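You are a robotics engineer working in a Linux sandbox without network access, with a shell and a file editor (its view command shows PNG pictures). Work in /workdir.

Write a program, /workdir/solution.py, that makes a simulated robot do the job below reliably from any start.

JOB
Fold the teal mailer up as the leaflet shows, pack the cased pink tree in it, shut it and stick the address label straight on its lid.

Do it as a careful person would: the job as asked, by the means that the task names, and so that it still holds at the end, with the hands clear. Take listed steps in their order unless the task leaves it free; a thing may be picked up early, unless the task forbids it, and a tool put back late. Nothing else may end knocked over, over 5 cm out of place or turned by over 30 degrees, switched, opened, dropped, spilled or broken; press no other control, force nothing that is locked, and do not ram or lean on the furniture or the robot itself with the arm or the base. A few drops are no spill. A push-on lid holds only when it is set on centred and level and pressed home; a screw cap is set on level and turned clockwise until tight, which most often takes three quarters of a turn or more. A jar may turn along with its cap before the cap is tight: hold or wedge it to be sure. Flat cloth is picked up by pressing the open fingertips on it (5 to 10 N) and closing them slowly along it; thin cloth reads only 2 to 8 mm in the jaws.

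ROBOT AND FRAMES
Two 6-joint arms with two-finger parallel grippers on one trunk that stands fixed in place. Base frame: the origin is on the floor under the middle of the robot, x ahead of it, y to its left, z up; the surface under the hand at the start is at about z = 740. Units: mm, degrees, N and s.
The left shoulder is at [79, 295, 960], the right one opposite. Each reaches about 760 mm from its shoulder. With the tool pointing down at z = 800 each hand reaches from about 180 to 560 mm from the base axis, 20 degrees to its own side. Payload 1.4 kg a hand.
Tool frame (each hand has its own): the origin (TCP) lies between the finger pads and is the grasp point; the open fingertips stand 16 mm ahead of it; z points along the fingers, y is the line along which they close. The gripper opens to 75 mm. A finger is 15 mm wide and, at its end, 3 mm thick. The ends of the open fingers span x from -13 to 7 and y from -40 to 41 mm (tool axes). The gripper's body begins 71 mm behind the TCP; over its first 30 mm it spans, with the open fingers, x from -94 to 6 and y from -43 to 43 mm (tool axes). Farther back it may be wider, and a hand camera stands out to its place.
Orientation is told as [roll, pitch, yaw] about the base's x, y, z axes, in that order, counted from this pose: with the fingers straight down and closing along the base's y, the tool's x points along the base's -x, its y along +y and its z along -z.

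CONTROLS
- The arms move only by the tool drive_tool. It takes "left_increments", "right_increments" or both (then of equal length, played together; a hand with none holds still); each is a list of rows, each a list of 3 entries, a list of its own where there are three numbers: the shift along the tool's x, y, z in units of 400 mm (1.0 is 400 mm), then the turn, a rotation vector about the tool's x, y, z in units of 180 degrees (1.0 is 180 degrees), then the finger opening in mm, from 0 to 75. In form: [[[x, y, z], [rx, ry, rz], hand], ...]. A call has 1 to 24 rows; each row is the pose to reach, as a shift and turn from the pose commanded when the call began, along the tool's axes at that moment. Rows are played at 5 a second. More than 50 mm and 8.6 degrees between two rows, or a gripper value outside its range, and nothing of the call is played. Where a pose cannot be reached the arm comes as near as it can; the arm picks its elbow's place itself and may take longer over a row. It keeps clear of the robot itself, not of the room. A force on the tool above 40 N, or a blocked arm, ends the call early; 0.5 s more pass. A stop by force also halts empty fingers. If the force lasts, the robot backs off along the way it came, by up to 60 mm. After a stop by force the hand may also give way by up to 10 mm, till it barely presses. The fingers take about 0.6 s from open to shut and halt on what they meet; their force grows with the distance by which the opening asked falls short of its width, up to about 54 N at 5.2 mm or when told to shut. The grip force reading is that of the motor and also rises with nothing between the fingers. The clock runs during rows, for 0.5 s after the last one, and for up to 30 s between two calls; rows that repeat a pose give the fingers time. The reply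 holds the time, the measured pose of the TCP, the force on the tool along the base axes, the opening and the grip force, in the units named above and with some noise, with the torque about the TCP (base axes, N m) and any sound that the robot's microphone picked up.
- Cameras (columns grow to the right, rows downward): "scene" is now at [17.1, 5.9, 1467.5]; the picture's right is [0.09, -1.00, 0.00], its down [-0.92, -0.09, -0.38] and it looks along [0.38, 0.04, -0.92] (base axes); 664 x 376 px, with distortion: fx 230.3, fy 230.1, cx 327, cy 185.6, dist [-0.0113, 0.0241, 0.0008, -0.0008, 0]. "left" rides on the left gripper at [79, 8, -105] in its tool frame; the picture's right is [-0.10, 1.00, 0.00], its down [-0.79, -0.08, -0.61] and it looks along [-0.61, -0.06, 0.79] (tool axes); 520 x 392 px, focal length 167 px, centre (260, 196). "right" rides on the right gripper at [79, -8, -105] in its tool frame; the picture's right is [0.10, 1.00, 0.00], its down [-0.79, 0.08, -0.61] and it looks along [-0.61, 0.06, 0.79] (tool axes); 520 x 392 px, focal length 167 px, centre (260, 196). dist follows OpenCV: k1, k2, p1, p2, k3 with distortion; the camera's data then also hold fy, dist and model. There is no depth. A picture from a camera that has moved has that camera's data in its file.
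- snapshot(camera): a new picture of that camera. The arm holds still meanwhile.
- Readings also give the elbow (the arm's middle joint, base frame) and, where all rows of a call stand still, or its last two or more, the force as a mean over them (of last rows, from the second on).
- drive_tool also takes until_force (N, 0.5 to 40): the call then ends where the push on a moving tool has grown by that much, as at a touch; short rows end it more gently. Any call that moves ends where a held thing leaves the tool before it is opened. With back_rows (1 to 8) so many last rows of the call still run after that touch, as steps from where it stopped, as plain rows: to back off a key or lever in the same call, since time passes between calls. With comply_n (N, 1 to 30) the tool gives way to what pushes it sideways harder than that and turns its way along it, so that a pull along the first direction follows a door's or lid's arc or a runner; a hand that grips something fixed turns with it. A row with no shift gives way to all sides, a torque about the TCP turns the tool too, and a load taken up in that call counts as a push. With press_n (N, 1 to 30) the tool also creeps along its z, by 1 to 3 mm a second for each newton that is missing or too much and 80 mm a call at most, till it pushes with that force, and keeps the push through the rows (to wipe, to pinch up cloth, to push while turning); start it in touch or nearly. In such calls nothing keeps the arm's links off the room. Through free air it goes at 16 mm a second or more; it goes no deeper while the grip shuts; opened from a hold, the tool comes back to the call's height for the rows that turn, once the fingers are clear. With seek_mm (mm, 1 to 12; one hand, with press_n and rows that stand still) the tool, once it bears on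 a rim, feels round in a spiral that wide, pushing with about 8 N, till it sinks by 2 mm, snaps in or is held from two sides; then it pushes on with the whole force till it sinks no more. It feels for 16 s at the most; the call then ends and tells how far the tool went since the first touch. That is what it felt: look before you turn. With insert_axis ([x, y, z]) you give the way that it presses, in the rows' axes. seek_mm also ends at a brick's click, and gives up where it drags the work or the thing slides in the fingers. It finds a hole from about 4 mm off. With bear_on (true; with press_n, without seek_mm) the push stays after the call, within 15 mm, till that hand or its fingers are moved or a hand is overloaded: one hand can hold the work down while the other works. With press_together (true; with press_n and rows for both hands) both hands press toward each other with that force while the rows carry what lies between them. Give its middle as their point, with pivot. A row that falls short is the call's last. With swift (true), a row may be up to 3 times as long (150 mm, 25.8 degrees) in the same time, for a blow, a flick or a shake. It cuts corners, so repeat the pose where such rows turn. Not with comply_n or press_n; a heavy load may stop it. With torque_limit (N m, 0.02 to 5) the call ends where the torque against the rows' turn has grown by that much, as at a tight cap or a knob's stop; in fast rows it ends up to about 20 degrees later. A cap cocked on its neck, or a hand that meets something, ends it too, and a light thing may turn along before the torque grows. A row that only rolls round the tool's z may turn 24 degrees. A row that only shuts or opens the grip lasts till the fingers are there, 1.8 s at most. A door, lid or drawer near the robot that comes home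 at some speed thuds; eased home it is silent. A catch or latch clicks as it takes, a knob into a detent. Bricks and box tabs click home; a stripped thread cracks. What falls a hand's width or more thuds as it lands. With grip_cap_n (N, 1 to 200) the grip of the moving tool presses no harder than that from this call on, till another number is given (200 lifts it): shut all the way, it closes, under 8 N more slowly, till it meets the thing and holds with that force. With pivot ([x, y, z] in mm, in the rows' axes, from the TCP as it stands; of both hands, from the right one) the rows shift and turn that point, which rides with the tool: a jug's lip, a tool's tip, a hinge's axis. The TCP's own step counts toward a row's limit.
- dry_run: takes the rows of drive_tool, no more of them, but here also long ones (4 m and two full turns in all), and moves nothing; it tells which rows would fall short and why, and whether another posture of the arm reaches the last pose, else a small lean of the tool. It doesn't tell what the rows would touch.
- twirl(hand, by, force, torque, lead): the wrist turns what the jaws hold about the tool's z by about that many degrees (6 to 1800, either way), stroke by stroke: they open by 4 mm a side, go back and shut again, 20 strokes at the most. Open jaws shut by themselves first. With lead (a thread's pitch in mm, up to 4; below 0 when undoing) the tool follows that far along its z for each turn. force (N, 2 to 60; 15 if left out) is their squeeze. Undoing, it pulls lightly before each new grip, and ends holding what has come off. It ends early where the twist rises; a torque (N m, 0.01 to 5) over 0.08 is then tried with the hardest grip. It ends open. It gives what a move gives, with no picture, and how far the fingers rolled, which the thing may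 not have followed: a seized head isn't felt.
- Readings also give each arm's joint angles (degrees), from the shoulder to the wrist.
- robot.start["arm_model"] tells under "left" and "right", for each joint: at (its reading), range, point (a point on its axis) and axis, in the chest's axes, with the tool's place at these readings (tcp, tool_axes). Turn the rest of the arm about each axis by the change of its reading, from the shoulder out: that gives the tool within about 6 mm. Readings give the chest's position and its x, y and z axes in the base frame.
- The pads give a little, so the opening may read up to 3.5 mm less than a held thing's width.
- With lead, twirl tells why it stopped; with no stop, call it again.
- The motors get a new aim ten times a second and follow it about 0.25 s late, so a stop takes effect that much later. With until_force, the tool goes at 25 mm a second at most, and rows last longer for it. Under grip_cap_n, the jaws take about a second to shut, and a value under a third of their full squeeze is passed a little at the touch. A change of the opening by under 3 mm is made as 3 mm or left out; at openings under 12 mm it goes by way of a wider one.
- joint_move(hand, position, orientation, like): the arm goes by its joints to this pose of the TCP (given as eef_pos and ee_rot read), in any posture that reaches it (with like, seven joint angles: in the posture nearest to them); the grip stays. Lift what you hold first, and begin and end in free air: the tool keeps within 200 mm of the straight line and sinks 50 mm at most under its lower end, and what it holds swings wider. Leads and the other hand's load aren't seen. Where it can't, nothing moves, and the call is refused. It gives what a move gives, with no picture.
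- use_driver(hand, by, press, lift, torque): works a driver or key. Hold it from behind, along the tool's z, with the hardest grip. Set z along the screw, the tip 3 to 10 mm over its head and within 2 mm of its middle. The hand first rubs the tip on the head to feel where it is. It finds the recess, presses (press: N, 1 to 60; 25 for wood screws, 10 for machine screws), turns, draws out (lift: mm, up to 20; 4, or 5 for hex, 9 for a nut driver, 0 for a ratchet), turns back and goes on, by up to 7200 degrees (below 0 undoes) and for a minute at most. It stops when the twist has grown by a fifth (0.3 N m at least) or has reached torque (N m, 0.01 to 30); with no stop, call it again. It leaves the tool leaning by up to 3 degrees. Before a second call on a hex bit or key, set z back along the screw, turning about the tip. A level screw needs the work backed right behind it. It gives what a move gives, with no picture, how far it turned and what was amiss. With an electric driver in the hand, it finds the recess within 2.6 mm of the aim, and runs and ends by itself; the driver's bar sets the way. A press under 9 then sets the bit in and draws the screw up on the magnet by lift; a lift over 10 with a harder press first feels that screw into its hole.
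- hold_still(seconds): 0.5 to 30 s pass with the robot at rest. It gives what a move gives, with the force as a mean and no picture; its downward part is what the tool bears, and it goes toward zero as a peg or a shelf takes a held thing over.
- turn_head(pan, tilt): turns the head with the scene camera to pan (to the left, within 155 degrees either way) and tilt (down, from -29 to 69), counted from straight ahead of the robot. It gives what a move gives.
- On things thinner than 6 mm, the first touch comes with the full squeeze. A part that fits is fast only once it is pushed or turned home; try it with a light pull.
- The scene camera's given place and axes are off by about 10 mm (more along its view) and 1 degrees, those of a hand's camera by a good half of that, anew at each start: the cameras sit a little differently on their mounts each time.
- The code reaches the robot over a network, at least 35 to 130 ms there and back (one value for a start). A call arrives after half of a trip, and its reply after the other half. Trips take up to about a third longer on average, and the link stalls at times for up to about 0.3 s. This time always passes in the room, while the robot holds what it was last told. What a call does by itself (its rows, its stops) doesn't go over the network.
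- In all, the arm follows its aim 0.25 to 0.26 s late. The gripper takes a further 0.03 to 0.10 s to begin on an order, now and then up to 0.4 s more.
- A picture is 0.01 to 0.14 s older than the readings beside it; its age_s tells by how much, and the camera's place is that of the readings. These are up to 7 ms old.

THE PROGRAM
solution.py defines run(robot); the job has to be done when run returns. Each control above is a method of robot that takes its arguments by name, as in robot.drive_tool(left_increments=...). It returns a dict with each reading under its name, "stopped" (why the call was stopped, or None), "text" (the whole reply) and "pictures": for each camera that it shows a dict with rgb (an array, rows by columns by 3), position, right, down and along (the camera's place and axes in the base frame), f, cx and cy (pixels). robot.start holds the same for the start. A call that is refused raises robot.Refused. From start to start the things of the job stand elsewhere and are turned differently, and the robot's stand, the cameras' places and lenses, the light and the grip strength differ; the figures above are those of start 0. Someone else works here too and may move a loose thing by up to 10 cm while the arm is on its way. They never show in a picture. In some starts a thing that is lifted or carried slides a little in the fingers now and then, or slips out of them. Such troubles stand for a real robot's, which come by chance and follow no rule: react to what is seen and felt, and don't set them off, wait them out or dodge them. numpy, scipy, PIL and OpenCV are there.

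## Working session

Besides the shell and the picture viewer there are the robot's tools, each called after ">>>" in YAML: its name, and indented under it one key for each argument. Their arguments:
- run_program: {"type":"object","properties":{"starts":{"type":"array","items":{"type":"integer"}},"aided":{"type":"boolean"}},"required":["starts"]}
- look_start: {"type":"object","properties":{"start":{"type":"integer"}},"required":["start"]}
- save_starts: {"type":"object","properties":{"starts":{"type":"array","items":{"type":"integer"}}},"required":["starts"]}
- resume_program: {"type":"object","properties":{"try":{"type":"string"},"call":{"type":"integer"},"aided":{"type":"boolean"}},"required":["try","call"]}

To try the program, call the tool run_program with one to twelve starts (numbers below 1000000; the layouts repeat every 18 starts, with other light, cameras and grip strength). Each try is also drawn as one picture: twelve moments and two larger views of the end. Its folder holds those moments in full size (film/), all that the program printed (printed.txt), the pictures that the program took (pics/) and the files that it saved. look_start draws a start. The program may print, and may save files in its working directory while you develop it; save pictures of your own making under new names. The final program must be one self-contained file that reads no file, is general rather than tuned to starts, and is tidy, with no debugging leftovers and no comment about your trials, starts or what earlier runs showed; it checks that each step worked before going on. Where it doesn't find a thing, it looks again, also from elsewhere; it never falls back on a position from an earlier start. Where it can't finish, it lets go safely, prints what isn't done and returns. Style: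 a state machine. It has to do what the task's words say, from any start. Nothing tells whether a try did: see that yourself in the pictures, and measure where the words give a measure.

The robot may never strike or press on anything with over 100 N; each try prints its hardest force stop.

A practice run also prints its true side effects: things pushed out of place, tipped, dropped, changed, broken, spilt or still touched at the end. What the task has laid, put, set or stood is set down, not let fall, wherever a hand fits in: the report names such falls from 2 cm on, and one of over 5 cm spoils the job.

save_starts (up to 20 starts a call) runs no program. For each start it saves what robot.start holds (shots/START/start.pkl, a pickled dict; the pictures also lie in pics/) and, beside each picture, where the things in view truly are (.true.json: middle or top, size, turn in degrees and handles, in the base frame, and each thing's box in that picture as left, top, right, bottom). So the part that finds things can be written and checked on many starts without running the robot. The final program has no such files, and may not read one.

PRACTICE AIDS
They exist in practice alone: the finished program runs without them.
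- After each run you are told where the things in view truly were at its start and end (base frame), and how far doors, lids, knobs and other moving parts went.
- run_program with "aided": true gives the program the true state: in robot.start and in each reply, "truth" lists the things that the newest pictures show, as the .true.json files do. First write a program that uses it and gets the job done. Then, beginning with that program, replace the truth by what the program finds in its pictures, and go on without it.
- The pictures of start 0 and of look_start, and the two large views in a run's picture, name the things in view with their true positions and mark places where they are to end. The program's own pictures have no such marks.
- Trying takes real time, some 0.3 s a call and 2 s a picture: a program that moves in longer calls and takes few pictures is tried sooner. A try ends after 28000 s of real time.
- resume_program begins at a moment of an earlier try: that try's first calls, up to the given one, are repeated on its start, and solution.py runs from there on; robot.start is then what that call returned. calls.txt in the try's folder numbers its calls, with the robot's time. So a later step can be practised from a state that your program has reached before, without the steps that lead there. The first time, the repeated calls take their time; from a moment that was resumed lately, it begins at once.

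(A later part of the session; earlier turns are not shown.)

```bash
cd /workdir; cat src/h_hands.py
```

```text
from g_paths import *

# ---------------------------------------------------------------------------
# Single actions of the hands
# ---------------------------------------------------------------------------

NOBODY = (np.array([[0, 0, 1e4]]), np.zeros(1))
LEVEL = np.array([1, 1, 0])
FOLLOWED = 0.8   # share of a dragging fingertip's way that the card follows


def bending(angles):
    """The share of a full bend's moment that a crease takes on its way from the first of these angles."""
    return (np.maximum(angles - angles[0], 0) / (140 - angles[0])) ** 0.7


class Hands(Body):
    def folds(self, side):
        """The crease angles, with that side named left."""
        return self.belief.folds[SAME_SIDE[side]]

    def park(self, hand):
        """Take a hand out of the way. There, in free air, it shows whether its command is still known."""
        pose = posed((320, 420 * SIDE[hand], 1000), -25 * SIDE[hand], -20)
        for _ in range(2):
            if norm((self.aim(hand) - pose)[:3, 3]) > 10:
                self.travel(hand, pose)
            if abs(self.arms[hand].goal - self.arms[hand].q).max() > 1.5:
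                self.arms[hand].adopt()

    def park_both(self):
        """One arm may be in the other's way."""
        with suppress(Trouble):
            self.park('left')
        self.park('right')
        self.park('left')

    @contextmanager
    def trying(self, plan):
        """A way of turning the hand that runs into trouble is shunned afterwards."""
        try:
            yield
        except Trouble:
            self.shunned.append(plan.local[1])
            raise

    def approach(self, plan, within=1.0):
        """Go to the first pose of a plan, and look from there to place the hand exactly."""
        self.travel(plan.hand, plan.poses[0], plan.path.gaps[0])
        if not self.look(plan.hand).good and not self.look('scene').good:
            raise Trouble('the mailer is not as it should be')
        self.arms[plan.hand].contact = plan.contact
        plan.refresh()
        self.settle(plan.hand, plan.poses[0], within)

    def follow(self, plan, first, last, gap=None, **options):
        gap = plan.path.gaps[first:last] if gap is None else gap
        return self.go(plan.hand, plan.poses[first:last], gap, **options)

    def bear(self, hand, newtons):
        self.go(hand, self.aim(hand), force=pressing(newtons), rest=1)

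    def withdraw(self, hand, distance=30):
        self.go(hand, self.aim(hand) @ shift(0, 0, -distance))

    def hold(self, plan):
        """Hold the mailer, by a grip on its card or with the fingertips."""
        if np.ptp(plan.path.gaps):
            self.take_card(plan)
            self.follow(plan, 2, 3, gap=0, pace=8, turn=3)
            self.expect_wall(plan, -1, 2)
        else:
            self.approach(plan, 4)
            self.follow(plan, 1, 2, pace=8)
        self.bear(plan.hand, plan.path.press)
        plan.place = self.tool(plan.hand)

    def leave(self, plan):
        """End a hold."""
        if np.ptp(plan.path.gaps):
            self.release(plan)
            self.expect_wall(plan, 0, 5)
        else:
            self.let_go(plan.hand)

    def expect_wall(self, plan, stage, sigma):
        """A wall that a hold brings upright stands as at a stage of it."""
        wall = plan.path.crease
        if not self.belief.locked[wall]:
            self.belief.expect_fold(PANELS[wall].name, plan.path.folds[stage, wall], sigma)

    def back_off(self, hand):
        """Whatever a hand was doing at the card, take its push off, open it and draw it back."""
        arm = self.arms[hand]
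        if self.clearance(hand, arm.q, arm.opening)[:2].min() < 15:
            with suppress(Trouble):
                self.go(hand, self.tool(hand), sliding=True)
                self.grip(hand, arm.opening + 24 * (arm.opening > 1), rest=2, grip_cap_n=200)
                self.go(hand, self.aim(hand) @ shift(0, 0, -45), sliding=True, pace=10)

    def lag(self, hand, direction):
        """How far the tool trails its aim along a direction, and the push that would make up for it."""
        arm = self.arms[hand]
        lag = (apply(self.aim(hand), arm.contact) - apply(self.tool(hand), arm.contact)) @ direction
        lever = levers(hand, arm.q, apply(arm.measured, arm.contact)) @ direction
        return lag, lag / (1e3 * lever ** 2 @ (1 / STIFFNESS + np.radians(FLEX)))

    def braced(self, hand, poses, gap, force, holder, **options):
        """Move a tool. The hand on a holder's plan, if there is one, pushes back; where the mailer gives way
        all the same, the tool goes after it."""
        if not holder:
            return self.go(hand, poses, gap, force, sliding=True, **options)
        stroke, other = Stroke(self.drift(holder) @ poses, gap, force), holder.hand
        brace = Stroke(len(stroke.poses) * [self.aim(other)],
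                       force=pressing(holder.path.press) - holder.path.lever * LEVEL * force)
        self.move({other: brace, hand: stroke}, sliding=True, **options)

    def drift(self, holder):
        """How the mailer has given way under the hand that holds it."""
        return shift(holder.path.lever * LEVEL * (apply(self.tool(holder.hand), PAD) - apply(holder.place, PAD)))

    def strive(self, hand, poses, gaps, pushes, limit=8.0, ways=None, holder=None, bias=0):
        """Follow poses against about these forces along the way; push more or less as the tool trails or leads.
        Returns how far it trails at the end."""
        arm, extra = self.arms[hand], 0.0
        if ways is None:
            ways = unit(np.diff(apply(np.concatenate([[self.aim(hand)], poses]), arm.contact), axis=0))
        steps = list(zip(poses, np.broadcast_to(gaps, len(poses)), np.broadcast_to(pushes, len(poses)), ways))
        for i, (pose, gap, push, way) in enumerate(steps):
            for _ in range(4):
                force = np.clip(push + extra, -1, limit)
                self.braced(hand, pose, gap, force * way + bias, holder, pace=10, turn=4, rest=1)
                lag, missing = self.lag(hand, way)
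                extra = np.clip(extra + 0.8 * missing, -1 - push, limit - push)
                if lag < (4.5 if i < len(steps) - 1 else 1.2) or force == limit:
                    break
        return lag

    def drag(self, plans, boxes):
        """Slide the mailer through these poses under a fingertip of each hand. The tips slip a little,
        so each part of the way begins with a look."""
        for plan in plans:
            self.hold(plan)
        for i, box in enumerate([*boxes, boxes[-1], boxes[-1]]):
            start, strokes = self.belief.box, {}
            miss = spot(inv(start) @ box)
            tips = np.array([apply(self.tool(plan.hand), TIP) for plan in plans])
            for plan, way in zip(plans, (carry(box @ inv(start), tips) - tips) / FOLLOWED):
                pose = shift(way) @ nudge(vec(0, 0, 0, 0, 0, miss[2]), apply(self.aim(plan.hand), TIP))
                force = plan.path.press * (0.5 * way / max(norm(way), 8) - (0, 0, 1))
                strokes[plan.hand] = Stroke([self.aim(plan.hand), pose @ self.aim(plan.hand)], force=force)
            if (i >= len(boxes) and norm(miss * (1, 1, 2.5)) < 7
                    or not all(self.can_take(hand, s.poses[1], s.forces[1]) for hand, s in strokes.items())):
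                break
            try:
                self.move(strokes, pace=10, turn=3, rest=1)
            finally:
                moved = tips + FOLLOWED * (np.array([apply(self.tool(plan.hand), TIP) for plan in plans]) - tips)
                turn = wrap(atand(*(moved[1] - moved[0])[1::-1]) - atand(*(tips[1] - tips[0])[1::-1]))
                self.belief.expect_box(shift(moved.mean(0)) @ spin(0, 0, turn) @ shift(-tips.mean(0)) @ start, 4, 2.5)
            if not self.look('scene').good and not self.look(*SIDE).good:
                break
        for plan in plans:
            self.let_go(plan.hand)
        self.belief.expect_box(None, 2, 1)

    def let_go(self, hand, height=15):
        """Take the push off a fingertip where it is, and lift it."""
        here = self.tool(hand)
        self.go(hand, [here, shift(0, 0, height) @ here], rest=1)

    def take_card(self, plan):
        """Shut the fingers on the card at a plan's second pose."""
        self.approach(plan, 2)
        self.follow(plan, 1, 2, pace=10, rest=1)
        self.follow(plan, 1, 2, gap=12, sliding=True, grip_cap_n=45)
        self.follow(plan, 1, 2, gap=0, sliding=True, rest=4)
        if not 1 < self.arms[plan.hand].opening < 9:
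            raise Trouble('the fingers have missed the card')

    def release(self, plan):
        """Let go of the card, and draw the hand off it the way it came."""
        hand = plan.hand
        self.go(hand, self.tool(hand))
        self.grip(hand, plan.path.gaps[0], rest=2, grip_cap_n=200)
        self.go(hand, self.aim(hand) @ inv(plan.local[1]) @ plan.local[0])

    def steer(self, plan, boxes):
        """Slide the mailer through these poses by its front wall."""
        self.take_card(plan)
        hold = inv(self.belief.box) @ plan.poses[2]
        self.go(plan.hand, boxes @ hold, pace=15, turn=4, rest=1)
        self.settle(plan.hand)
        self.belief.expect_box(boxes[-1], 4, 3)
        self.release(plan)

    def pinch(self, plan):
        """Crease a flat panel, so that its edge stands off the table. The jaws close with a small, steady force."""
        hand, arm, path = plan.hand, self.arms[plan.hand], plan.path
        shove = (self.belief.box @ MIRROR[plan.side])[:3, :3] @ path.shove
        across = np.sign(shove @ plan.poses[3, :3, 1]) * plan.poses[:, :3, 1]
        forces = pressing(path.press) + norm(shove) * across
        self.approach(plan, 9)
        self.settle(hand, plan.poses[1])
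        self.follow(plan, 2, 3)
        self.bear(hand, path.press)
        self.grip(hand, path.gaps[-1], rest=4, grip_cap_n=7)
        self.braced(hand, plan.poses[3], None, forces[3], plan.holder)
        self.grip(hand, path.gaps[-1], rest=3, grip_cap_n=7 + 0.6 * norm(shove))
        for i in range(4, len(forces)):
            self.braced(hand, plan.poses[i], path.gaps[-1], forces[i], plan.holder, turn=2.5)
            if i < 7 and arm.opening < path.gaps[-1] + 1.5 and norm(shove) > 4:
                break
        else:
            self.wait(3)
        self.braced(hand, self.tool(hand), None, (0, 0, 0), plan.holder)
        self.grip(hand, 75, rest=1, grip_cap_n=200)
        self.go(hand, [shift(0, 0, 10) @ self.tool(hand), plan.poses[0]])

    def roll(self, plan, stiffness=0):
        """Take a panel between the fingers, bend it over, bring it back to its rest and let go.
        The stiffness is the force that a full bend takes at the plan's point of contact."""
        hand, angles = plan.hand, plan.path.folds[:, plan.path.crease]
        top = angles.argmax() + 1
        self.take_card(plan)
        if stiffness:
            self.strive(hand, plan.poses[2:top], 0, stiffness * bending(angles[2:top]))
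        else:
            self.follow(plan, 2, top, gap=0, force=pressing(plan.path.press), pace=15, turn=4)
        self.wait(10)
        self.follow(plan, top, -1, gap=0, pace=15, turn=4)
        self.grip(hand, plan.path.gaps[-1], grip_cap_n=200)
        self.follow(plan, -1, None)

    def poke(self, plan, stiffness):
        """Push a panel round with a fingertip, and ease it back."""
        holder, angles = plan.holder, plan.path.folds[:, plan.path.crease]
        ways = self.tangents(plan, PANELS[plan.path.crease].name)
        self.approach(plan, 2)
        self.strive(plan.hand, plan.poses[1:], 0, stiffness * bending(angles[1:]), 2 * stiffness, ways[1:], holder)
        self.wait(3)
        self.braced(plan.hand, plan.poses[angles > rest_angle(angles[-1]) - 15][::-1], 0, (0, 0, 0), holder, pace=10)
        self.withdraw(plan.hand, 35)

    def tangents(self, plan, crease):
        """For each stage, the way in which the end of a wall moves as it rises."""
        i = INDEX[crease]
        normals = np.array([folded(folds)[i, :3, 2] for folds in plan.path.folds])
        return normals @ (self.belief.box @ MIRROR[plan.side])[:3, :3].T

    def roll_top(self, plan):
        hand, ways = plan.hand, self.tangents(plan, 'left outer')
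        self.approach(plan, 9)
        self.settle(hand, plan.poses[1])
        self.look(hand)
        self.follow(plan, 2, 5, pace=8, rest=1)
        self.follow(plan, 5, 6, gap=0, rest=3, grip_cap_n=200)
        if not 1 < self.arms[hand].opening < 9:
            raise Trouble('the fingers have missed the side')
        self.follow(plan, 6, 10, gap=0, force=pressing(plan.path.press), pace=10, turn=4)
        self.wait(10)
        self.follow(plan, 10, 12, gap=0, pace=10, turn=4)
        self.strive(hand, plan.poses[12:15], 0, 1.5, 4, ways[12:15])
        self.follow(plan, 15, 16, gap=0, pace=10, turn=4)
        self.grip(hand, plan.path.gaps[-1])
        self.follow(plan, -1, None)

    def close_side(self, plan):
        """Tells if the tabs have clicked home."""
        hand, gaps, ways = plan.hand, plan.path.gaps, self.tangents(plan, 'left outer')
        inward, down, extra = ways[8], pressing(1), 0.0

        def reach(stage, gap, force, rest=2, **options):
            self.braced(hand, plan.poses[stage], gap, force, plan.holder, pace=8, turn=4, rest=rest, **options)

        self.approach(plan, 3)
        self.follow(plan, 1, 2, pace=10, rest=1)
        self.settle(hand, within=2)
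        for i in (2, 3):
            self.follow(plan, i, i + 1, pace=8, rest=2)
        self.strive(hand, plan.poses[4:9], 75, (0, 1.2, 1.8, 1.8, 1.8), 4, ways[4:9], plan.holder)
        for i, push in zip(range(8, 15), (0, 0, 0, 1, 2, 2.5, 2.5)):
            for attempt in range(4):
                gap = gaps[i - 1] if attempt == 0 and i > 11 else gaps[i]
                reach(i, gap, (0.8 if push else 1.2) * inward + (push + extra) * down, grip_cap_n=25 if push else 12)
                lag, missing = self.lag(hand, down)
                extra = np.clip(extra + 0.8 * missing, -push - 3 * (i == 8), 8)
                if lag < 3 + 2 * (i < 11) and (lag > -5 or i > 8) and gap == gaps[i]:
                    break
            if lag > 14 or i < 12 and self.arms[hand].opening > gap + 11:
                raise Trouble('the side is jammed')
        for squeeze in (14, 10, 18):
            reach(15, 22, 2 * down)
            self.grip(hand, 0, rest=6, grip_cap_n=20)
            reach(16, 0, 0 * down, 4)
            if not self.clicked and self.arms[hand].opening < 13:
                self.grip(hand, 0, rest=4, grip_cap_n=squeeze)
                reach(17, 0, 16 * down)
                reach(18, 0, 19 * down, 3)
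            if self.clicked:
                break
            self.go(hand, self.tool(hand), 22, sliding=True)
        self.go(hand, self.tool(hand), sliding=True)
        gap = 24 if self.clicked else 66
        self.grip(hand, 24, rest=2, grip_cap_n=200)
        self.braced(hand, [plan.poses[17], plan.poses[19], shift(0, 0, gap) @ plan.poses[19]], (24, gap, gap),
                    (0, 0, 0), plan.holder, pace=10)
        return self.clicked

    def press_home(self, plan):
        """Press ever harder on a side whose tabs stand in their slots, until they click."""
        self.approach(plan)
        self.follow(plan, 1, 2, pace=8, rest=1)
        for share in (0.3, 0.6, 0.8, 1):
            if not self.clicked:
                self.bear(plan.hand, share * plan.path.press)
        self.let_go(plan.hand)

    def close_lid(self, plan):
        hand, gaps, ways = plan.hand, plan.path.gaps, self.tangents(plan, 'lid')
        inward = np.cross(ways, self.belief.box[:3, 1])
        self.approach(plan, 9)
        self.settle(hand, plan.poses[1])
        self.strive(hand, plan.poses[2:5], gaps[2:5], (2, 3.5, 4.5), 9, inward[2:5])
        for i, push in zip(range(5, 10), (3.5, 2.8, 2, 1.2, 0.8)):
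            self.strive(hand, plan.poses[i:i + 1], gaps[i], 1.3, 5, ways[i:i + 1], bias=push * inward[i])
        for i in (10, 11):
            self.follow(plan, i, i + 1, force=2.5 * ways[i], sliding=True, pace=5, turn=4, rest=1)
        for share in (0.4, 1):
            self.follow(plan, 12, 13, force=pressing(share * plan.path.press), pace=5, rest=2)
        self.wait(10)
        self.follow(plan, 12, 13, rest=1)
        self.follow(plan, 13, None, pace=5)
```

```bash
cd /workdir; cat src/g_paths.py
```

```text
from f_plan import *

# ---------------------------------------------------------------------------
# The paths that fold the mailer
# ---------------------------------------------------------------------------

OVERBEND = 138.0   # card keeps about six tenths of a bend, so a wall bent this far stands nearly upright
PACKED = shift(0, 0, CARD) @ spin(0, 0, 90)   # the case in the mailer


def rest_angle(bend):
    """Where a crease comes to rest after a bend."""
    return max(0.64 * (bend - 10), 0)


def renewable(maker):
    """The path can be made again for other crease angles."""
    def make(folds, *rest, **named):
        path = maker(folds, *rest, **named)
        path.renew = lambda folds: maker(folds, *rest, **named)
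        return path
    return make


def finger_corner(side, gap):
    return HEEL + (0, side * 0.52 * gap, 0)


def choices(*options):
    return grid(*options).T


def pinch_path(folds, point, yaw, inner, width, run_up, crease, touching, pitch, shove):
    """One finger presses `run_up` short of a point of a crease, the other takes the edge `width` beyond it.
    The hand rolls over and the edge rises with it, while the pressing finger slides into the crease.
    `inner` is the side of the tool that the pressing finger is on. A crease that is still flat is the hardest:
    it wants the whole fingertip against the edge, so a small pitch, and the arm shoves the edge in."""
    def stage(roll, height=0, slack=0):
        short = np.interp(roll, (16, 36), (run_up, 0))
        gap = (width * cosd(rest) + short + slack - 3) / 1.04
        place = shift(np.add(point, (0, 0, height + 2.5 * sind(roll))))
        pose = place @ posed(short * inward, yaw, pitch, -inner * roll, finger_corner(inner, gap))
        return pose, gap, creased(folds, **{crease: max(roll, 0) + rest})

    rest, inward = folds[INDEX[crease]], apply(spin(0, 0, yaw), (0, inner, 0))
    return Path([stage(-2.5, height, 7) for height in (40, 6, 0)]
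                + [stage(roll) for roll in (-2.5, 4, 10, 16, 22, 29, 36)] + [stage(47, slack=-4)], touching,
                bias=-pitch * (0.15 if rest < 6 else 0.01), contact=finger_corner(inner, width),
                press=2 * [0] + 9 * [16], shove=inward * (shove if rest < 6 else 2.5))


PITCHES = (-1, -5, -10, -17, -25, -35)


def front_pinch(folds):
    along, pitch = choices((-40, 30, 70), PITCHES[:4 if folds[INDEX['front']] < 6 else None])
    return pinch_path(folds, vec(-59, along, CARD), -90, 1, 57.6, 16, 'front',
                      ('bottom', 'front', 'left front ear', 'right front ear'), pitch, 8)


def back_pinch(folds):
    """The outer finger stands in the notch between an ear and a wing."""
    return pinch_path(folds, (61.9, 105, CARD), -86, -1, 50.8, 14, 'back',
                      ('left outer', 'bottom', 'back', 'left back ear', 'left wing'), np.array(PITCHES), 8)


def side_pinch(folds):
    return pinch_path(folds, (-10, 153, CARD), 0, -1, 55.5, 8, 'left inner', ('left outer', 'left top', 'left inner'),
                      np.array(PITCHES), 2.5)


@renewable
def front_roll(folds):
    """The hand takes the raised front wall and turns with it."""
    def stage(wall, depth, gap, lead=0, back_off=0):
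        state = creased(folds, front=wall)
        hold = posed(vec(-59 - depth, along, CARD / 2), -90, pitch, 90 - lead) @ shift(0, 0, -back_off)
        return frame_of('front', state) @ hold, gap, state

    along, pitch = choices((-50, -25, 25, 50, 70), (5, -5, -15, -25, -35, -45))
    rest = folds[INDEX['front']]
    lead = np.clip(75 - rest, 0, 36)
    return Path([stage(rest, 44, 30, lead, 30), stage(rest, 44, 30, lead)]
                + [stage(a, 38, 3) for a in np.linspace(rest + lead, OVERBEND, 8)]
                + [stage(a, 38, 3) for a in np.linspace(OVERBEND, 86, 5)[1:]] + [stage(86, 38, 30, 0, 45)],
                ('front', 'left front ear', 'right front ear'), press=2)


@renewable
def back_roll(folds, last=OVERBEND):
    """The hand takes a wing and carries the lid round the back wall's crease, so that the lid stays straight."""
    pitch, bend = choices(np.arange(-15, -80, -5), (0, 12, 25))

    def stage(angle, back_off, gap):
        state = creased(folds, back=angle)
        wing = nudge(vec(0, 0, 0, bend * np.clip((90 - angle) / 60, 0, 1), 0, 0), (0, 76.5, CARD / 2))
        hold = posed((186, 100, CARD / 2), -90, pitch, -90)
        return frame_of('lid', state) @ shift(-back_off * hold[:, :3, 2]) @ wing @ hold, gap, state

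    rest = folds[INDEX['back']]
    crease = apply(inv(stage(90, 0, 3)[0]), (59, 85, 59))
    return Path([stage(rest, 50, 36), stage(rest, 0, 36)]
                + [stage(a, 0, 3) for a in np.linspace(rest, last, 12)]
                + [stage(a, 0, 3) for a in np.linspace(last, 0.62 * last, 6)[1:]] + [stage(0.62 * last, 50, 36)],
                ('left wing', 'lid', 'tuck'), bias=bend / 10 + (OVERBEND - last) / 4, contact=crease)


def poke_path(folds, name, point, last, inset=0):
    """A fingertip pushes a panel round its crease, and may move in toward it by `inset`."""
    def stage(angle, away):
        state = creased(folds, **{name: angle})
        M = frame_of(name, state)
        return poking(apply(M, (point[0], point[1] - inset * min(angle / 60, 1), -away)), M[:3, 2]), 0, state

    rest = folds[INDEX[name]]
    angles = np.linspace(rest, last, int((last - rest) / 19) + 2)
    return Path([stage(rest, 14)] + [stage(a, 0) for a in angles], free=True)


def ear_poke(folds, wall, last=138):
    """The push is low on the ear, where it hardly leans the wall."""
    return poke_path(folds, f'left {wall} ear', (75 if wall == 'back' else -75, 124), last)


SIDE_PANELS = ('left outer', 'left top', 'left inner', 'left front ear', 'left back ear')


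def top_roll(folds):
    """The side's narrow top bends only if it is clamped. One finger slides under the inner wall as far as the
    top's crease; the hand bends that crease over, and then raises the side."""
    along, pitch = choices((-45, -35, -25, -15), (-10, -16, -22, -28))

    def slide(y, z, gap):
        return posed(vec(along, y, z), 0, pitch, -58, finger_corner(1, gap)), gap, folds

    def clamp(outer, top, gap=3, back_off=0):
        state = creased(folds, left_outer=outer, left_top=top, left_inner=0)
        hold = posed(vec(along, 146.6 + back_off, CARD / 2), 0, pitch, -90, HEEL)
        return frame_of('left top', state) @ hold, gap, state

    return Path([slide(228, 16, 34), slide(212, 5, 34), slide(185, 4, 30), slide(162, 3.5, 16), slide(147, 3.5, 9)]
                + [clamp(*angles) for angles in ((3, 29), (3, 50), (2, 72), (1, 95), (0, 115), (3, 93), (15, 76),
                                                 (30, 68), (45, 62), (58, 56), (32, 60))]
                + [clamp(32, 60, 24, 70)], SIDE_PANELS, snug=9, press=6 * [0] + 4 * [7] + 7 * [0])


@renewable
def side_close(folds):
    """The open hand straddles the side, leaning out, and its outer finger brings the outer wall upright.
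    The inner finger then takes the inner wall round and down; leaning in, the hand seats the tabs."""
    along, pitch = choices((-5, -20, 10), (0, -10, -20, -30, -40))

    def stage(outer, lean=42, gap=75, depth=11, bend=None, clear=0):
        state = creased(folds, back=88, left_outer=outer, **({'left_top': 80, 'left_inner': bend} if bend else {}))
        slope = max(outer, 48)
        point = vec(along, 89.5 + 58 * cosd(outer) - depth * cosd(slope) + clear * sind(slope),
                    1.3 + 58 * sind(outer) - depth * sind(slope) - clear * cosd(slope))
        point[:, 2] = np.maximum(point[:, 2], 4)
        return posed(point, 0, pitch, -lean, finger_corner(1, gap)), gap, state

    rest = folds[INDEX['left outer']]
    return Path([stage(rest, depth=depth, clear=clear) for depth, clear in ((-58, 6.5), (-9, 6.5), (-7, 13), (11, 12))]
                + [stage(a) for a in np.linspace(rest, 90, 5)]
                + [stage(90, *rest) for rest in ((42, 48), (20, 46, 12, 10), (0, 46, 14, 30), (0, 39, 27, 52),
                                                 (0, 29, 36, 70), (-8, 20, 38, 86, 4), (-8, 14, 38, 100, 4),
                                                 (8, 10, 34, 100), (0, 9, 26, 100), (-14, 9, 26, 100, 3),
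                                                 (0, 24, -15, 100))],
                SIDE_PANELS, snug=4, contact=finger_corner(1, 48), press=17 * [0] + [16, 16, 0])


def side_press(folds):
    """The shut fingers stand across the top of a closed side."""
    yaw, pitch, roll = choices((90, -90), (-10, -4, 4, 10), np.arange(-40, 41, 10))
    return Path([(posed((0, 83, WALL + z), yaw, pitch, roll), 0, folds) for z in (25, 1)], SIDE_PANELS,
                bias=abs(pitch) / 5 + abs(roll) / 20, press=(0, 24))


@renewable
def wing_hold(folds, sweep):
    """The hand takes the lid across the crease of a flat wing, clear of the tuck flap's way."""
    along, flip, slant = choices((180, 192, 204), (1, -1), (30, 40, 50, 60, 70))
    take = frame_of('lid', folds) @ posed(vec(along, 64, CARD / 2), -90 * flip, -slant * flip, -90 * flip)
    return Path([(take @ shift(0, 0, -75), 34, folds), (take, 34, folds), (take, 3, folds)], ('lid', 'left wing'),
                bias=-along / 30, press=4, sweep=sweep, contact=PAD)


@renewable
def tuck_hold(folds, sweep):
    """The hand takes the tuck flap, which keeps the lid from leaning."""
    along, flip, pitch = choices((-35, -15, 10), (1, -1), np.arange(-48, 49, 12))
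    clear, take = (frame_of('tuck', folds) @ posed(vec(x, along, CARD / 2), -90 * flip, pitch, -90 * flip)
                   for x in (305, 245))
    return Path([(clear, 30, folds), (take, 30, folds), (take, 3, folds)], ['tuck'],
                bias=along / 15 + abs(pitch) / 40, press=5, sweep=sweep, contact=PAD, lever=0.5)


def tuck_poke(folds, last=110):
    """The tuck flap is bent no more than needed: its spring against the front wall keeps the lid shut."""
    return poke_path(folds, 'tuck', (274, -20), last)


def wing_poke(folds, last=155):
    """A wing has to stand square by itself, or it catches on the side as the lid comes down."""
    return poke_path(folds, 'left wing', (180, 117), last, 5)


@renewable
def lid_close(folds):
    """One finger goes down behind the lid while the other draws the tuck flap in. Held so, the lid is turned
    until the flap is behind the front wall; the finger on the lid then presses it home."""
    along, flip, pitch = choices((-35, -10, 15), (1, -1), (-40, -28, -15, -3, 12))

    def stage(depth, gap, clear, lean, lid, tuck):
        state = creased(folds, lid=lid, tuck=tuck)
        pose = posed(vec(231.5 - depth, along, -clear), -90 * flip, pitch, -flip * (90 + lean), HEEL)
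        return frame_of('lid', state) @ pose @ shift(0, -0.52 * gap * flip, 0), gap, state

    def drawn(tuck, lid, clear=0, lean=20, reach=30):
        """The front fingertip is on the flap, `reach` from its crease."""
        across = CARD / 2 * (1 - cosd(tuck)) + reach * sind(tuck) + clear
        depth = across * sind(lean) / cosd(lean) - reach * cosd(tuck) - CARD / 2 * sind(tuck)
        return stage(depth, across / cosd(lean) / 1.04, clear, lean, lid, tuck)

    lid, tuck = folds[INDEX['lid']], folds[INDEX['tuck']]
    touch = drawn(tuck, lid, 4)
    return Path([(touch[0] @ shift(0, 0, -back), *touch[1:]) for back in (60, 10)]
                + [drawn(tuck + share * (110 - tuck), lid, clear) for share, clear in ((0.35, 4), (0.7, 3), (1, 0))]
                + [drawn(110, angle) for angle in np.linspace(lid, 69, 6)[1:]]
                + [stage(*rest) for rest in ((23, 44, 0, 42, 72, 100), (23, 62, 0, 70, 76, 99), (23, 64, 0, 84, 90, 90),
                                             (23, 64, 45, 84, 90, 90))],
                ('lid', 'tuck'), bias=abs(pitch) / 40 + abs(along) / 30, contact=PAD, snug=2, press=10)


def hold_path(folds, points, touching, press, lean=52, count=1, sweep=None, gap=0):
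    """The fingertips come down on one of the points and stay there for `count` stages."""
    turns = posed((0, 0, 0), *choices(range(0, 360, 15), range(-50, 51, 10)), at=np.zeros(3)) if gap else TURNS[::3]
    turns = turns[turns[:, 2, 2] < -cosd(lean)]
    poses = np.concatenate([poking(np.array(point), np.array([0, 0, -1.0]), turns) for point in points])
    if gap:
        tips = carry(poses, TIP + grid([0], (-gap / 2 - 6, gap / 2 + 6), [0])) * (1, 1, 0)
        poses = poses[card_distance(folded(folds), tips, [PANELS[INDEX[name]] for name in touching]).min(0).max(1) < 1]
    if len(poses):
        return Path([(shift(0, 0, 12) @ poses, gap, folds)] + count * [(poses, gap, folds)], touching, press=press,
                    sweep=sweep)


@renewable
def handle_path(folds, count=2, press=0, sweep=None):
    """The hand takes the raised front wall from above, and keeps it upright until `count` stages are over."""
    along, flip, pitch = choices((-50, -38, -26, 26, 38, 55), (1, -1), (-50, -42, -34, -24, -10, 5, 20, 35))
    upright = creased(folds, front=90)
    take, keep = (frame_of('front', state) @ posed(vec(-93, along, CARD / 2), -90 * flip, pitch, 90 * flip)
                  for state in (folds, upright))
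    above = shift(52 * frame_of('front', folds)[:3, :3] @ (-1, 0, 0)) @ take
    return Path([(above, 26, folds), (take, 26, folds)] + (count - 1) * [(keep, 3, upright)],
                ['front'] + [ear for ear in ('left front ear', 'right front ear') if folds[INDEX[ear]] < 20],
                bias=abs(pitch + 10) / 40, press=press, sweep=sweep, contact=PAD)


def front_hold(folds, sweep):
    if folds[INDEX['front']] > 60 and not sweep.moves[INDEX['front']]:
        return handle_path(folds, press=9, sweep=sweep)


@renewable
def ear_hold(folds, sweep):
    """The hand takes a back ear from above and sets it on the bottom, which brings the back wall upright."""
    flip, pitch = choices((1, -1), np.arange(-64, 65, 8))
    upright = creased(folds, back=90)
    take, keep = (frame_of('left back ear', state) @ posed(vec(90, 118, CARD / 2), -90 * flip, pitch, -90 * flip)
                  for state in (folds, upright))
    return Path([(take @ shift(0, 0, -45), 26, folds), (take, 26, folds), (keep, 3, upright)],
                ['left back ear'], press=9, sweep=sweep, contact=PAD)


def side_hold(folds, sweep):
    """A side only closes over ears that lie level, so a back wall that leans out has to be held up."""
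    return (ear_hold if folds[INDEX['back']] < 74 else front_hold)(folds, sweep)


def fingertip_hold(folds, sweep, gap=0, press=15):
    """Fingertips press on a panel that lies flat. Only spread ones keep the mailer from turning."""
    points, moves = [(0, -45, CARD), (0, 45, CARD)], sweep.moves
    for side, s in SIDE.items():
        if folds[INDEX[f'{side} outer']] < 8 and not moves[INDEX[f'{side} inner']]:
            points += [(x, y * s, CARD) for x, y in ((-20, 115), (20, 115), (0, 112), (0, 132), (-15, 137))]
    touching = [p.name for p, m, angle in zip(PANELS, moves, folds)
                if not m and angle < 8 and p.name.endswith(('bottom', 'outer'))]
    return hold_path(folds, points, touching, press, sweep=sweep, gap=gap)


def case_path(folds, origin, target):
    """The hand comes down on the tree's case, and sets it down elsewhere. Its pitch stays as it is;
    a roll or a skew that it needs for reach goes, since the case settles between the pads."""
    flip, pitch, roll, along, skew, turn = choices((0, 180), np.arange(-40, 41, 10), (0, -12, 12, -22, 22, -30, 30),
                                                   (0, -18, 18), (0, -12, 12), (0, 180))
    middle = vec(along, 0, 25 + abs(roll) / 5)
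    take = origin @ posed(middle, flip + skew, pitch, roll, at=PAD)
    put = target @ spin(0, 0, turn) @ posed(middle, flip, pitch, at=PAD)
    return Path([(take @ shift(0, 0, -70), 75, folds), (take, 75, folds), (put, 63, folds),
                 (shift(0, 0, 75) @ put, 63, folds)],
                bias=abs(pitch) / 20 + (abs(roll) + abs(along) / 2 + abs(skew)) / 3)
```

```bash
cd /workdir; cat src/j_mover.py src/i_case.py src/k_label.py
```

```text
from itertools import chain, product
from h_hands import *

# ---------------------------------------------------------------------------
# Bringing the mailer to where the hands can work on it
# ---------------------------------------------------------------------------

SPACING = np.array([20.0, 20.0, 10.0])
LATTICE = (np.arange(240, 521, SPACING[0]), np.arange(-160, 321, SPACING[1]), np.arange(-180, 180, SPACING[2]))
SPOTS = grid(*LATTICE)
BOXES = on_table(*SPOTS.T)
EFFORT = np.array([1, 1, 2.5])   # mm of a fingertip's way for a mm or a degree of the mailer's
DRAG_POINTS = np.array([(0, 115, CARD), (0, -115, CARD), (-25, 0, CARD), (175, 50, CARD), (175, -50, CARD)])


def difference(spots, start):
    d = spots - start
    return vec(d[..., 0], d[..., 1], wrap(d[..., 2]))


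def lattice_links():
    """Pairs of neighbouring spots."""
    index = np.arange(len(SPOTS)).reshape([len(axis) for axis in LATTICE])
    pairs = np.vstack([np.c_[index.ravel(), np.roll(index, step, (0, 1, 2)).ravel()]
                       for step in grid(*3 * [(-1, 0, 1)]).astype(int) if step.any()])
    return pairs[(abs(difference(SPOTS[pairs[:, 0]], SPOTS[pairs[:, 1]])) <= SPACING).all(1)]


LINKS = lattice_links()


class Option:
    """One way to share a job out: a path for one hand, and makers of paths on which the other could hold the mailer."""

    def __init__(self, hand, side, path, folds, holds=()):
        self.hand, self.side, self.path, self.needs_hold = hand, side, path, bool(holds)
        self.mirror, self.folds, self.makers = SAME_SIDE[OTHER[hand]], folds, holds
        self.sweep = Sweep(path.folds[:, SAME_SIDE[side]][:, self.mirror])

    @cached_property
    def holds(self):
        return [hold for make in self.makers if (hold := make(self.folds[self.mirror], self.sweep))]

    def headroom(self, body, boxes):
        """How far the moving card stays from the plate and the things on the table."""
        points = carry(boxes @ MIRROR[OTHER[self.hand]], self.sweep.points[::-8, ::6].reshape(-1, 3))
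        return np.minimum(beyond(PLATE, points), body.room.obstacles(points)).min(-1, initial=99) - 5

    def leeway(self, body, boxes):
        room, other = self.path.leeway(body, self.hand, self.side, boxes), OTHER[self.hand]
        for i in np.flatnonzero(room > 0):
            room[i] = min(room[i], self.headroom(body, boxes[i]))
        held = np.full(len(boxes), 0.0 if self.needs_hold else 12.0)
        for hold in self.holds:
            short = held < np.minimum(room, 5)
            held[short] = np.maximum(held[short], hold.leeway(body, other, other, boxes[short]))
        return np.minimum(room, held)


class Mover(Hands):
    def overview(self):
        """A picture of the scene with both hands out of the way, and its camera's pose."""
        self.park_both()
        view = self.snapshot('scene')
        return view, self.camera('scene', view)

    def review(self, guesses=()):
        """Look at the mailer, and search the table if it is not where it should be."""
        view, camera = self.overview()
        views = {'scene': view, **{hand: self.snapshot(hand) for hand in SIDE}}
        if not self.look(guesses=guesses, views=views).good:
            found = find_mailer(view, camera, self.belief.folds, self.both_arms(), spot(self.belief.box), 60)
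            self.belief.expect_box(found, 8, 4)
            if not self.look(guesses=guesses, views=views).good:
                raise Trouble('the mailer is not to be made out')

    def free_round(self, boxes, folds):
        """How far the mailer at these poses is from other things, or from tipping off the table."""
        points = apply(folded(folds)[RIM_PANEL[::5]], RIM[::5])
        support = carry(boxes, grid((-25, 25), (-60, 60), [0]))[..., 0].min(-1) - self.room.edge
        parts = (carry(part, points) for part in np.array_split(boxes, 1 + len(boxes) // 1000))
        things = [np.minimum(self.room.obstacles(part), beyond(PLATE, part)).min(-1) for part in parts]
        return np.minimum(np.concatenate(things), support)

    def routes(self):
        """Room round the mailer at each spot, the cost of getting there, and the spot before."""
        free = self.free_round(BOXES, self.belief.folds)
        toll = 1 + 4 * np.exp(-np.maximum(free, -12) / 8) + 1e3 * (free < -8)
        near = norm(difference(SPOTS, spot(self.belief.box)) * EFFORT)
        first = np.flatnonzero(near < near.min() + 20)
        lengths = np.r_[norm(difference(*SPOTS[LINKS.T]) * EFFORT), near[first] + 1]
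        sources, targets = np.r_[LINKS[:, 0], 0 * first + len(SPOTS)], np.r_[LINKS[:, 1], first]
        graph = csr_array((lengths * toll[targets], (sources, targets)), 2 * (len(SPOTS) + 1,))
        cost, before = csgraph.dijkstra(graph, indices=len(SPOTS), return_predecessors=True)
        return free, cost[:-1], before

    def route(self, goal, before):
        """Poses from the present one to a spot, smoothed and evenly spaced."""
        steps = [goal]
        while before[steps[0]] < len(SPOTS):
            steps.insert(0, before[steps[0]])
        spots = np.vstack([spot(self.belief.box), SPOTS[steps]])
        spots[:, 2] = np.unwrap(spots[:, 2], period=360)
        spots[1:-1] = (spots[:-2] + 2 * spots[1:-1] + spots[2:]) / 4
        way = np.r_[0, np.cumsum(norm(np.diff(spots, axis=0) * EFFORT))]
        marks = np.linspace(0, way[-1], int(way[-1] / 35) + 2)
        return on_table(*[np.interp(marks, way, column) for column in spots.T])

    def drag_plans(self, boxes):
        """Plans for a fingertip of each hand on the flat card, well apart, or None."""
        folds, stages = self.belief.folds, np.array([blend(boxes[0], box, 1 / FOLLOWED) for box in (boxes[0], *boxes)])
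        tips = carry(boxes, DRAG_POINTS)
        flat = (abs(DRAG_POINTS[:, 0]) < 59) | (self.belief.fold('back') < 4)
        usable = np.flatnonzero(flat & (tips[..., 0].min(0) > self.room.edge + 15))
        awkward = abs(tips[..., 0] - 400).max(0)
        pairs = [(a, b) for a in usable for b in usable if (tips[:, a, 1] - tips[:, b, 1]).min() > 50]
        pairs.sort(key=lambda p: awkward[list(p)].sum() - 1.5 * norm(DRAG_POINTS[p[0]] - DRAG_POINTS[p[1]]))
        for pair in pairs[:4]:
            plans, others = [], NOBODY
            for hand, point in zip(SIDE, DRAG_POINTS[list(pair)]):
                path = hold_path(folds, [point], ('bottom', 'lid', 'left outer', 'right outer'), 7, 42, len(boxes))
                plans.append(Plan(self, hand, 'left', path, stages, others))
                if plans[-1].slack < 0:
                    break
                others = plans[-1].balls()
            else:
                return plans

    def steer_plan(self, boxes):
        plans = [Plan(self, hand, hand, handle_path(self.folds(hand), len(boxes)), np.concatenate([boxes[:1], boxes]),
                      self.balls(OTHER[hand])) for hand in SIDE]
        return min((plan for plan in plans if plan.slack >= 0), key=lambda plan: plan.cost, default=None)

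    def advance(self, boxes):
        """Move the mailer along as much of a route as the hands can follow in one go; tells if that was all of it."""
        upright = self.belief.fold('front') > 60
        for count in range(min(len(boxes), 12 if upright else 5), 1, -1):
            plans = (self.steer_plan if upright else self.drag_plans)(boxes[:count])
            if plans:
                (self.steer if upright else self.drag)(plans, boxes[1:count])
                return count == len(boxes)
        raise Trouble('no hand can move the mailer')

    def bring(self, goal):
        """Move the mailer to a spot of the lattice, or as near as a few goes bring it."""
        for _ in range(9):
            arrived = self.advance(self.route(goal, self.routes()[2]))
            self.review()
            if arrived and norm(difference(SPOTS[goal], spot(self.belief.box)) * EFFORT) < 18:
                return

    def cast(self, options, box, tolerance):
        """A plan for the working hand, with one for its holder where the option asks for it, or None.
        The holder makes way for the worker if it can, else the worker for the holder."""
        plans = [(Plan(self, option.hand, option.side, option.path, box,
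                       NOBODY if option.needs_hold else self.balls(OTHER[option.hand])), option)
                 for option in options if option.headroom(self, box) >= tolerance]
        plans = sorted((pair for pair in plans if pair[0].slack >= tolerance), key=lambda pair: pair[0].cost)
        for worker_yields, (plan, option) in product((False, True), plans):
            if not option.needs_hold:
                return plan
            hand, worker = OTHER[plan.hand], NOBODY if worker_yields else joined(plan.balls())
            for path in option.holds:
                holder = Plan(self, hand, hand, path, box, (len(path.gaps) - 1) * [NOBODY] + [worker])
                if holder.slack >= tolerance:
                    work = Plan(self, plan.hand, plan.side, plan.path, box, holder.balls()[-1]) if worker_yields else plan
                    if work.slack >= tolerance:
                        work.holder = holder
                        return work

    def ill_luck(self, spots):
        """How often the present job has failed at about these spots."""
        return sum(np.exp(-(norm(difference(spots, bad) * EFFORT) / 60) ** 2) for bad in self.mishaps)

    def best_spot(self, options, later):
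        """A spot that suits these options, and as many of the jobs that follow as can share it."""
        free, cost, _ = self.routes()
        spots = np.flatnonzero((free > 8) & (cost < 5e3) & (abs(SPOTS[:, 2]) <= 60))
        rooms = [np.full(len(SPOTS), 99.0)]
        for job in chain([options], later):
            room = np.full(len(SPOTS), -99.0)
            room[spots] = np.max([option.leeway(self, BOXES[spots]) for option in job], 0)
            spots = spots[room[spots] > 1]
            if not len(spots):
                break
            rooms.append(np.minimum(rooms[-1], room))
        merit = np.sum([np.where(room > 1, 6 + np.minimum(room, 12) / len(rooms), 0) for room in rooms[1:]], 0) - cost / 60
        merit -= 20 * self.ill_luck(SPOTS)
        merit[(rooms[1:] or [0 * cost])[0] <= 1] = -np.inf
        for tolerance in (0, -2):
            left = merit.copy()
            for _ in range(min(100, np.isfinite(merit).sum())):
                goal = left.argmax()
                if self.cast(options, BOXES[goal], tolerance):
                    return goal
                left -= 4 * np.exp(-(norm(difference(SPOTS, SPOTS[goal]) * EFFORT) / 45) ** 2)
                left[goal] = -np.inf
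        raise Trouble('there is no place where the hands can do it')

    def arrange(self, options, later=()):
        """A plan for a job; the mailer is first moved if it does not lie well for any of the options,
        or if the job keeps failing where it lies."""
        if self.ill_luck(spot(self.belief.box)) > 1.5:
            self.bring(self.best_spot(options(), later))
        for tolerance in (-0.5, -2, -2.5):
            plan = self.cast(options(), self.belief.box, tolerance)
            if plan:
                return plan
            self.bring(self.best_spot(options(), later))
        raise Trouble('the mailer does not come to lie where the hands can do it')
from j_mover import *

# ---------------------------------------------------------------------------
# Fetching things, and moving the tree's case
# ---------------------------------------------------------------------------

CASE_BALLS = np.c_[grid((-35, -12, 12, 35), (-10, 10), (18, 24)), np.full(16, 18)]
WORK_CENTRE, HANDY = np.array([380, 50]), np.array([450, 280])


class CaseHandler(Mover):
    def see(self, name, camera):
        view = self.snapshot(camera)
        return FINDERS[name](view, self.camera(camera, view))

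    def see_case(self, hand, believed):
        """The case's pose, from a hand that is over it, or None."""
        view = self.snapshot(hand)
        near = spot(believed) + grid(*2 * [np.arange(-100, 101, 5)], np.arange(-30, 31, 6))
        return TREE_NEARBY.find(Tints(view), self.camera(hand, view), near, (5, 5, 6))

    def seek(self, name):
        """Find a thing with the scene camera, or else from above with the hands; tells if it was found."""
        pose = FINDERS[name](*self.overview())
        for hand, s in SIDE.items():
            for x, y in ((520, 300), (480, 120), (380, 400)):
                if pose is None:
                    with suppress(Trouble):
                        self.travel(hand, posed((x, s * y, 930), pitch=-25), 75)
                        pose = self.see(name, hand)
            self.park(hand)
        setattr(self.room, name, pose)
        return pose is not None

    def errand(self, name, make):
        """The best plan to fetch a thing along the path that `make` gives for its pose, or None."""
        box = self.belief.box
        with self.room.without(name, 3 * len(self.mishaps)) as pose:
            path = make(self.belief.folds, inv(box) @ pose)
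            return self.cast([Option(hand, 'left', path, self.belief.folds) for hand in SIDE], box, -2)

    def deliveries(self, name, make, count, folds):
        """Options for the end of an errand, by those ways on which its first `count` stages can be done."""
        box, options = self.belief.box, []
        with self.room.without(name, 3 * len(self.mishaps)) as pose:
            path = make(folds, inv(box) @ pose)
            for hand in SIDE:
                taking, leaving = path.part(slice(count)), path.part(slice(count, None))
                leaving.slack[:, Plan(self, hand, 'left', taking, box, NOBODY).slacks < -1] = -99
                options.append(Option(hand, 'left', leaving, folds))
        return options

    def case_plan(self, target):
        return self.errand('tree', lambda folds, origin: case_path(folds, origin, inv(self.belief.box) @ target))

    def remoteness(self, places):
        """How far the case at these poses is from where the work is done."""
        return norm(carry(places, outline(54, 30, 20, 5))[..., :2] - WORK_CENTRE).min(-1)

    def lay_bys(self):
        """Free places for the case that are easy to get at, those farthest from the work first."""
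        places = on_table(*grid(np.arange(self.room.edge + 45, 660, 15), np.arange(100, 420, 15), np.arange(0, 180, 15)).T)
        rim = carry(places, np.vstack([outline(54, 30, 20, 5), outline(22, 48, 20, 3)]))
        card = card_distance(self.belief.box @ folded(self.belief.folds), rim).min(0)
        with self.room.without('tree'):
            free = np.minimum(self.room.obstacles(rim), card - 10).min(1)
            overhead = self.room.obstacles(apply(places, (0, 0, 190)))
        order = np.argsort(-np.minimum(self.remoteness(places), 380) - np.minimum(free, 40))
        order = order[(free[order] > 12) & (overhead[order] > 100) & (rim[order, :, 0].min(1) > self.room.edge + 12)]
        holds = places[order, None] @ posed((0, 0, 25), *choices((0, 180), (-30, 0, 30)), at=PAD)
        return places[order[joint_margin(self.belief.joints('left', holds)).max(1) > 8]]

    def set_aside(self, places):
        """Move the case to one of the first of these places, if a hand can."""
        for place in places[:200:5]:
            if self.case_plan(place):
                self.move_case(place)
                self.review()
                return

    def move_case(self, target):
        """Pick the case up where it is seen to lie, and set it down at a pose."""
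        for _ in range(4):
            plan, believed = self.case_plan(target), self.room.tree
            if plan is None:
                raise Trouble('no hand can move the case')
            hand, arm = plan.hand, self.arms[plan.hand]
            self.park(OTHER[hand])
            self.travel(hand, plan.poses[0], 75)
            self.settle(hand, within=3)
            seen = self.see_case(hand, believed)
            if seen is not None and norm(spot(inv(believed) @ seen)) < 20:
                self.room.tree = seen
                break
            self.shunned.append(plan.local[1])
            if not self.seek('tree'):
                raise Trouble('the case is gone')
        else:
            raise Trouble('the case is not where it was')
        grasp, put = self.room.tree @ inv(believed) @ plan.poses[1], plan.poses[2]
        self.go(hand, [grasp @ shift(0, 0, -45), grasp], pace=12, rest=1)
        self.grip(hand, 0, rest=6, grip_cap_n=18)
        if not 35 < arm.opening < 66:
            raise Trouble('the fingers have missed the case')
        self.room.tree, arm.held = None, np.c_[carry(inv(put) @ target, CASE_BALLS[:, :3]), CASE_BALLS[:, 3]]
        try:
            self.go(hand, shift(0, 0, 20) @ grasp, pace=10)
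            self.set_down(hand, put)
        except Trouble:
            if arm.opening > 35:
                self.set_down(hand, grasp)
            raise
        finally:
            arm.held = arm.held[:0]
        self.room.tree = target

    def set_down(self, hand, pose):
        self.travel(hand, shift(0, 0, 20) @ pose)
        self.settle(hand, shift(0, 0, 8) @ pose)
        self.go(hand, pose, force=pressing(2), pace=5, rest=1)
        self.go(hand, self.tool(hand))
        self.grip(hand, 63, rest=3, grip_cap_n=200)
        self.go(hand, shift(0, 0, 75) @ pose)
from i_case import *

# ---------------------------------------------------------------------------
# The address label
# ---------------------------------------------------------------------------

STUCK = shift(2, -15, WALL)   # the label on the lid, where the leaflet draws it
NIP = -27.0                   # the fingertips hold the label up to here, from its middle
FREE = LABEL[0] / 2 - NIP
DROOP = 5


def label_path(folds, feeder):
    """The fingers nip the end that overhangs the feeder, one above and one below. On the lid the free end
    touches first; the hand swings down round it, and then draws its lower finger out."""
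    flip, pitch, slant, slope = choices((1, -1), (-30, -15, -7, 0, 7, 15, 30), (25, 33, 41, 50, 58, 65),
                                        (28, 36, 45))

    def nip(x, z, tilt, above=0):
        return posed(vec(x, 0, z), 90 * flip, pitch, -flip * (90 - tilt)) @ shift(0, flip * above, 0)

    def swing(angle, height=0):
        return STUCK @ nip(NIP + FREE * (1 - cosd(angle)), FREE * sind(angle) + height, slope)

    origin, steep = feeder @ shift(0, 0, LABEL_HEIGHT), slope + DROOP
    return Path([(origin @ nip(NIP - back, z, slant), gap, folds)
                 for back, z, gap in ((48 - 0.4 * slant, 6, 26), (0, 0, 26), (20, 75, 0))]
                + [(pose, 0, folds) for pose in (swing(steep, 45), swing(steep, 5), swing(steep),
                                                 swing(steep * 2 / 3), swing(steep / 3), swing(4))]
                + [(STUCK @ nip(NIP - back, z, slope, 6), 12, folds) for back, z in ((0, 5), (28, 4), (45, 25))],
                ('lid', 'front', 'tuck'), bias=(slant / 30) ** 2 + slope / 15 + abs(pitch) / 30)


def dab_path(folds):
    """Two fingertips press the label down, bit by bit from its far end."""
    yaw, pitch = choices((0, 180), np.arange(-45, 46, 9))
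    return Path([(STUCK @ posed((x, 0, z), yaw, pitch), 28, folds) for x in np.linspace(35, -35, 6) for z in (12, 0)],
                ['lid'], bias=abs(pitch) / 15, press=7)


class Labeller(CaseHandler):
    def see_label(self):
        """Look at the feeder from above; gives the pose of the label on it, or None."""
        hand = HAND[np.sign(self.room.feeder[1, 3])]
        views = self.room.feeder @ posed((-10, 0, 135), *choices(range(-90, 91, 15), (-20, 0, 20)))
        self.travel(hand, views[joint_margin(self.belief.joints(hand, views)).argmax()], 75)
        view = self.snapshot(hand)
        near = spot(self.room.feeder) + grid(*2 * [np.arange(-40, 41, 8)], np.arange(-20, 21, 10))
        tints, camera = Tints(view), self.camera(hand, view)
        found = FEEDER.find(tints, camera, near)
        return None if found is None else LABEL_ON_FEEDER.find(tints, camera, spot(found)[None], (4, 4, 4))

    def take_label(self, plan):
        hand = plan.hand
        self.travel(hand, plan.poses[0], plan.path.gaps[0])
        self.settle(hand)
        self.follow(plan, 1, 2, pace=6, rest=1)
        self.grip(hand, 0, rest=4, grip_cap_n=20)
        self.follow(plan, 2, 3, sliding=True, pace=5)

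    def lay_label(self, plan):
        hand, other = plan.hand, OTHER[plan.hand]
        self.travel(hand, plan.poses[3])
        self.look(hand)
        self.settle(hand, plan.poses[4])
        self.follow(plan, 5, 9, pace=4, rest=1)
        path = hold_path(self.belief.folds, apply(STUCK, grid((10, 22), [0], [0])), ['lid'], press=6)
        pin = Plan(self, other, 'left', path, self.belief.box, joined(plan.balls()[8:]))
        if pin.slack > -2:
            self.hold(pin)
        self.follow(plan, 9, 10, sliding=True, rest=2, grip_cap_n=200)
        for i in (10, 11):
            self.follow(plan, i, i + 1, sliding=True, pace=4, rest=1)
        if pin.slack > -2:
            self.leave(pin)

    def dab(self, plan):
        self.approach(plan)
        for up, down in zip(plan.poses[::2], plan.poses[1::2]):
            self.go(plan.hand, [up, down, down], force=np.outer((0, 0, 1), pressing(plan.path.press)), pace=8, rest=2)
            self.go(plan.hand, [down, up], pace=8)
        self.withdraw(plan.hand)
```

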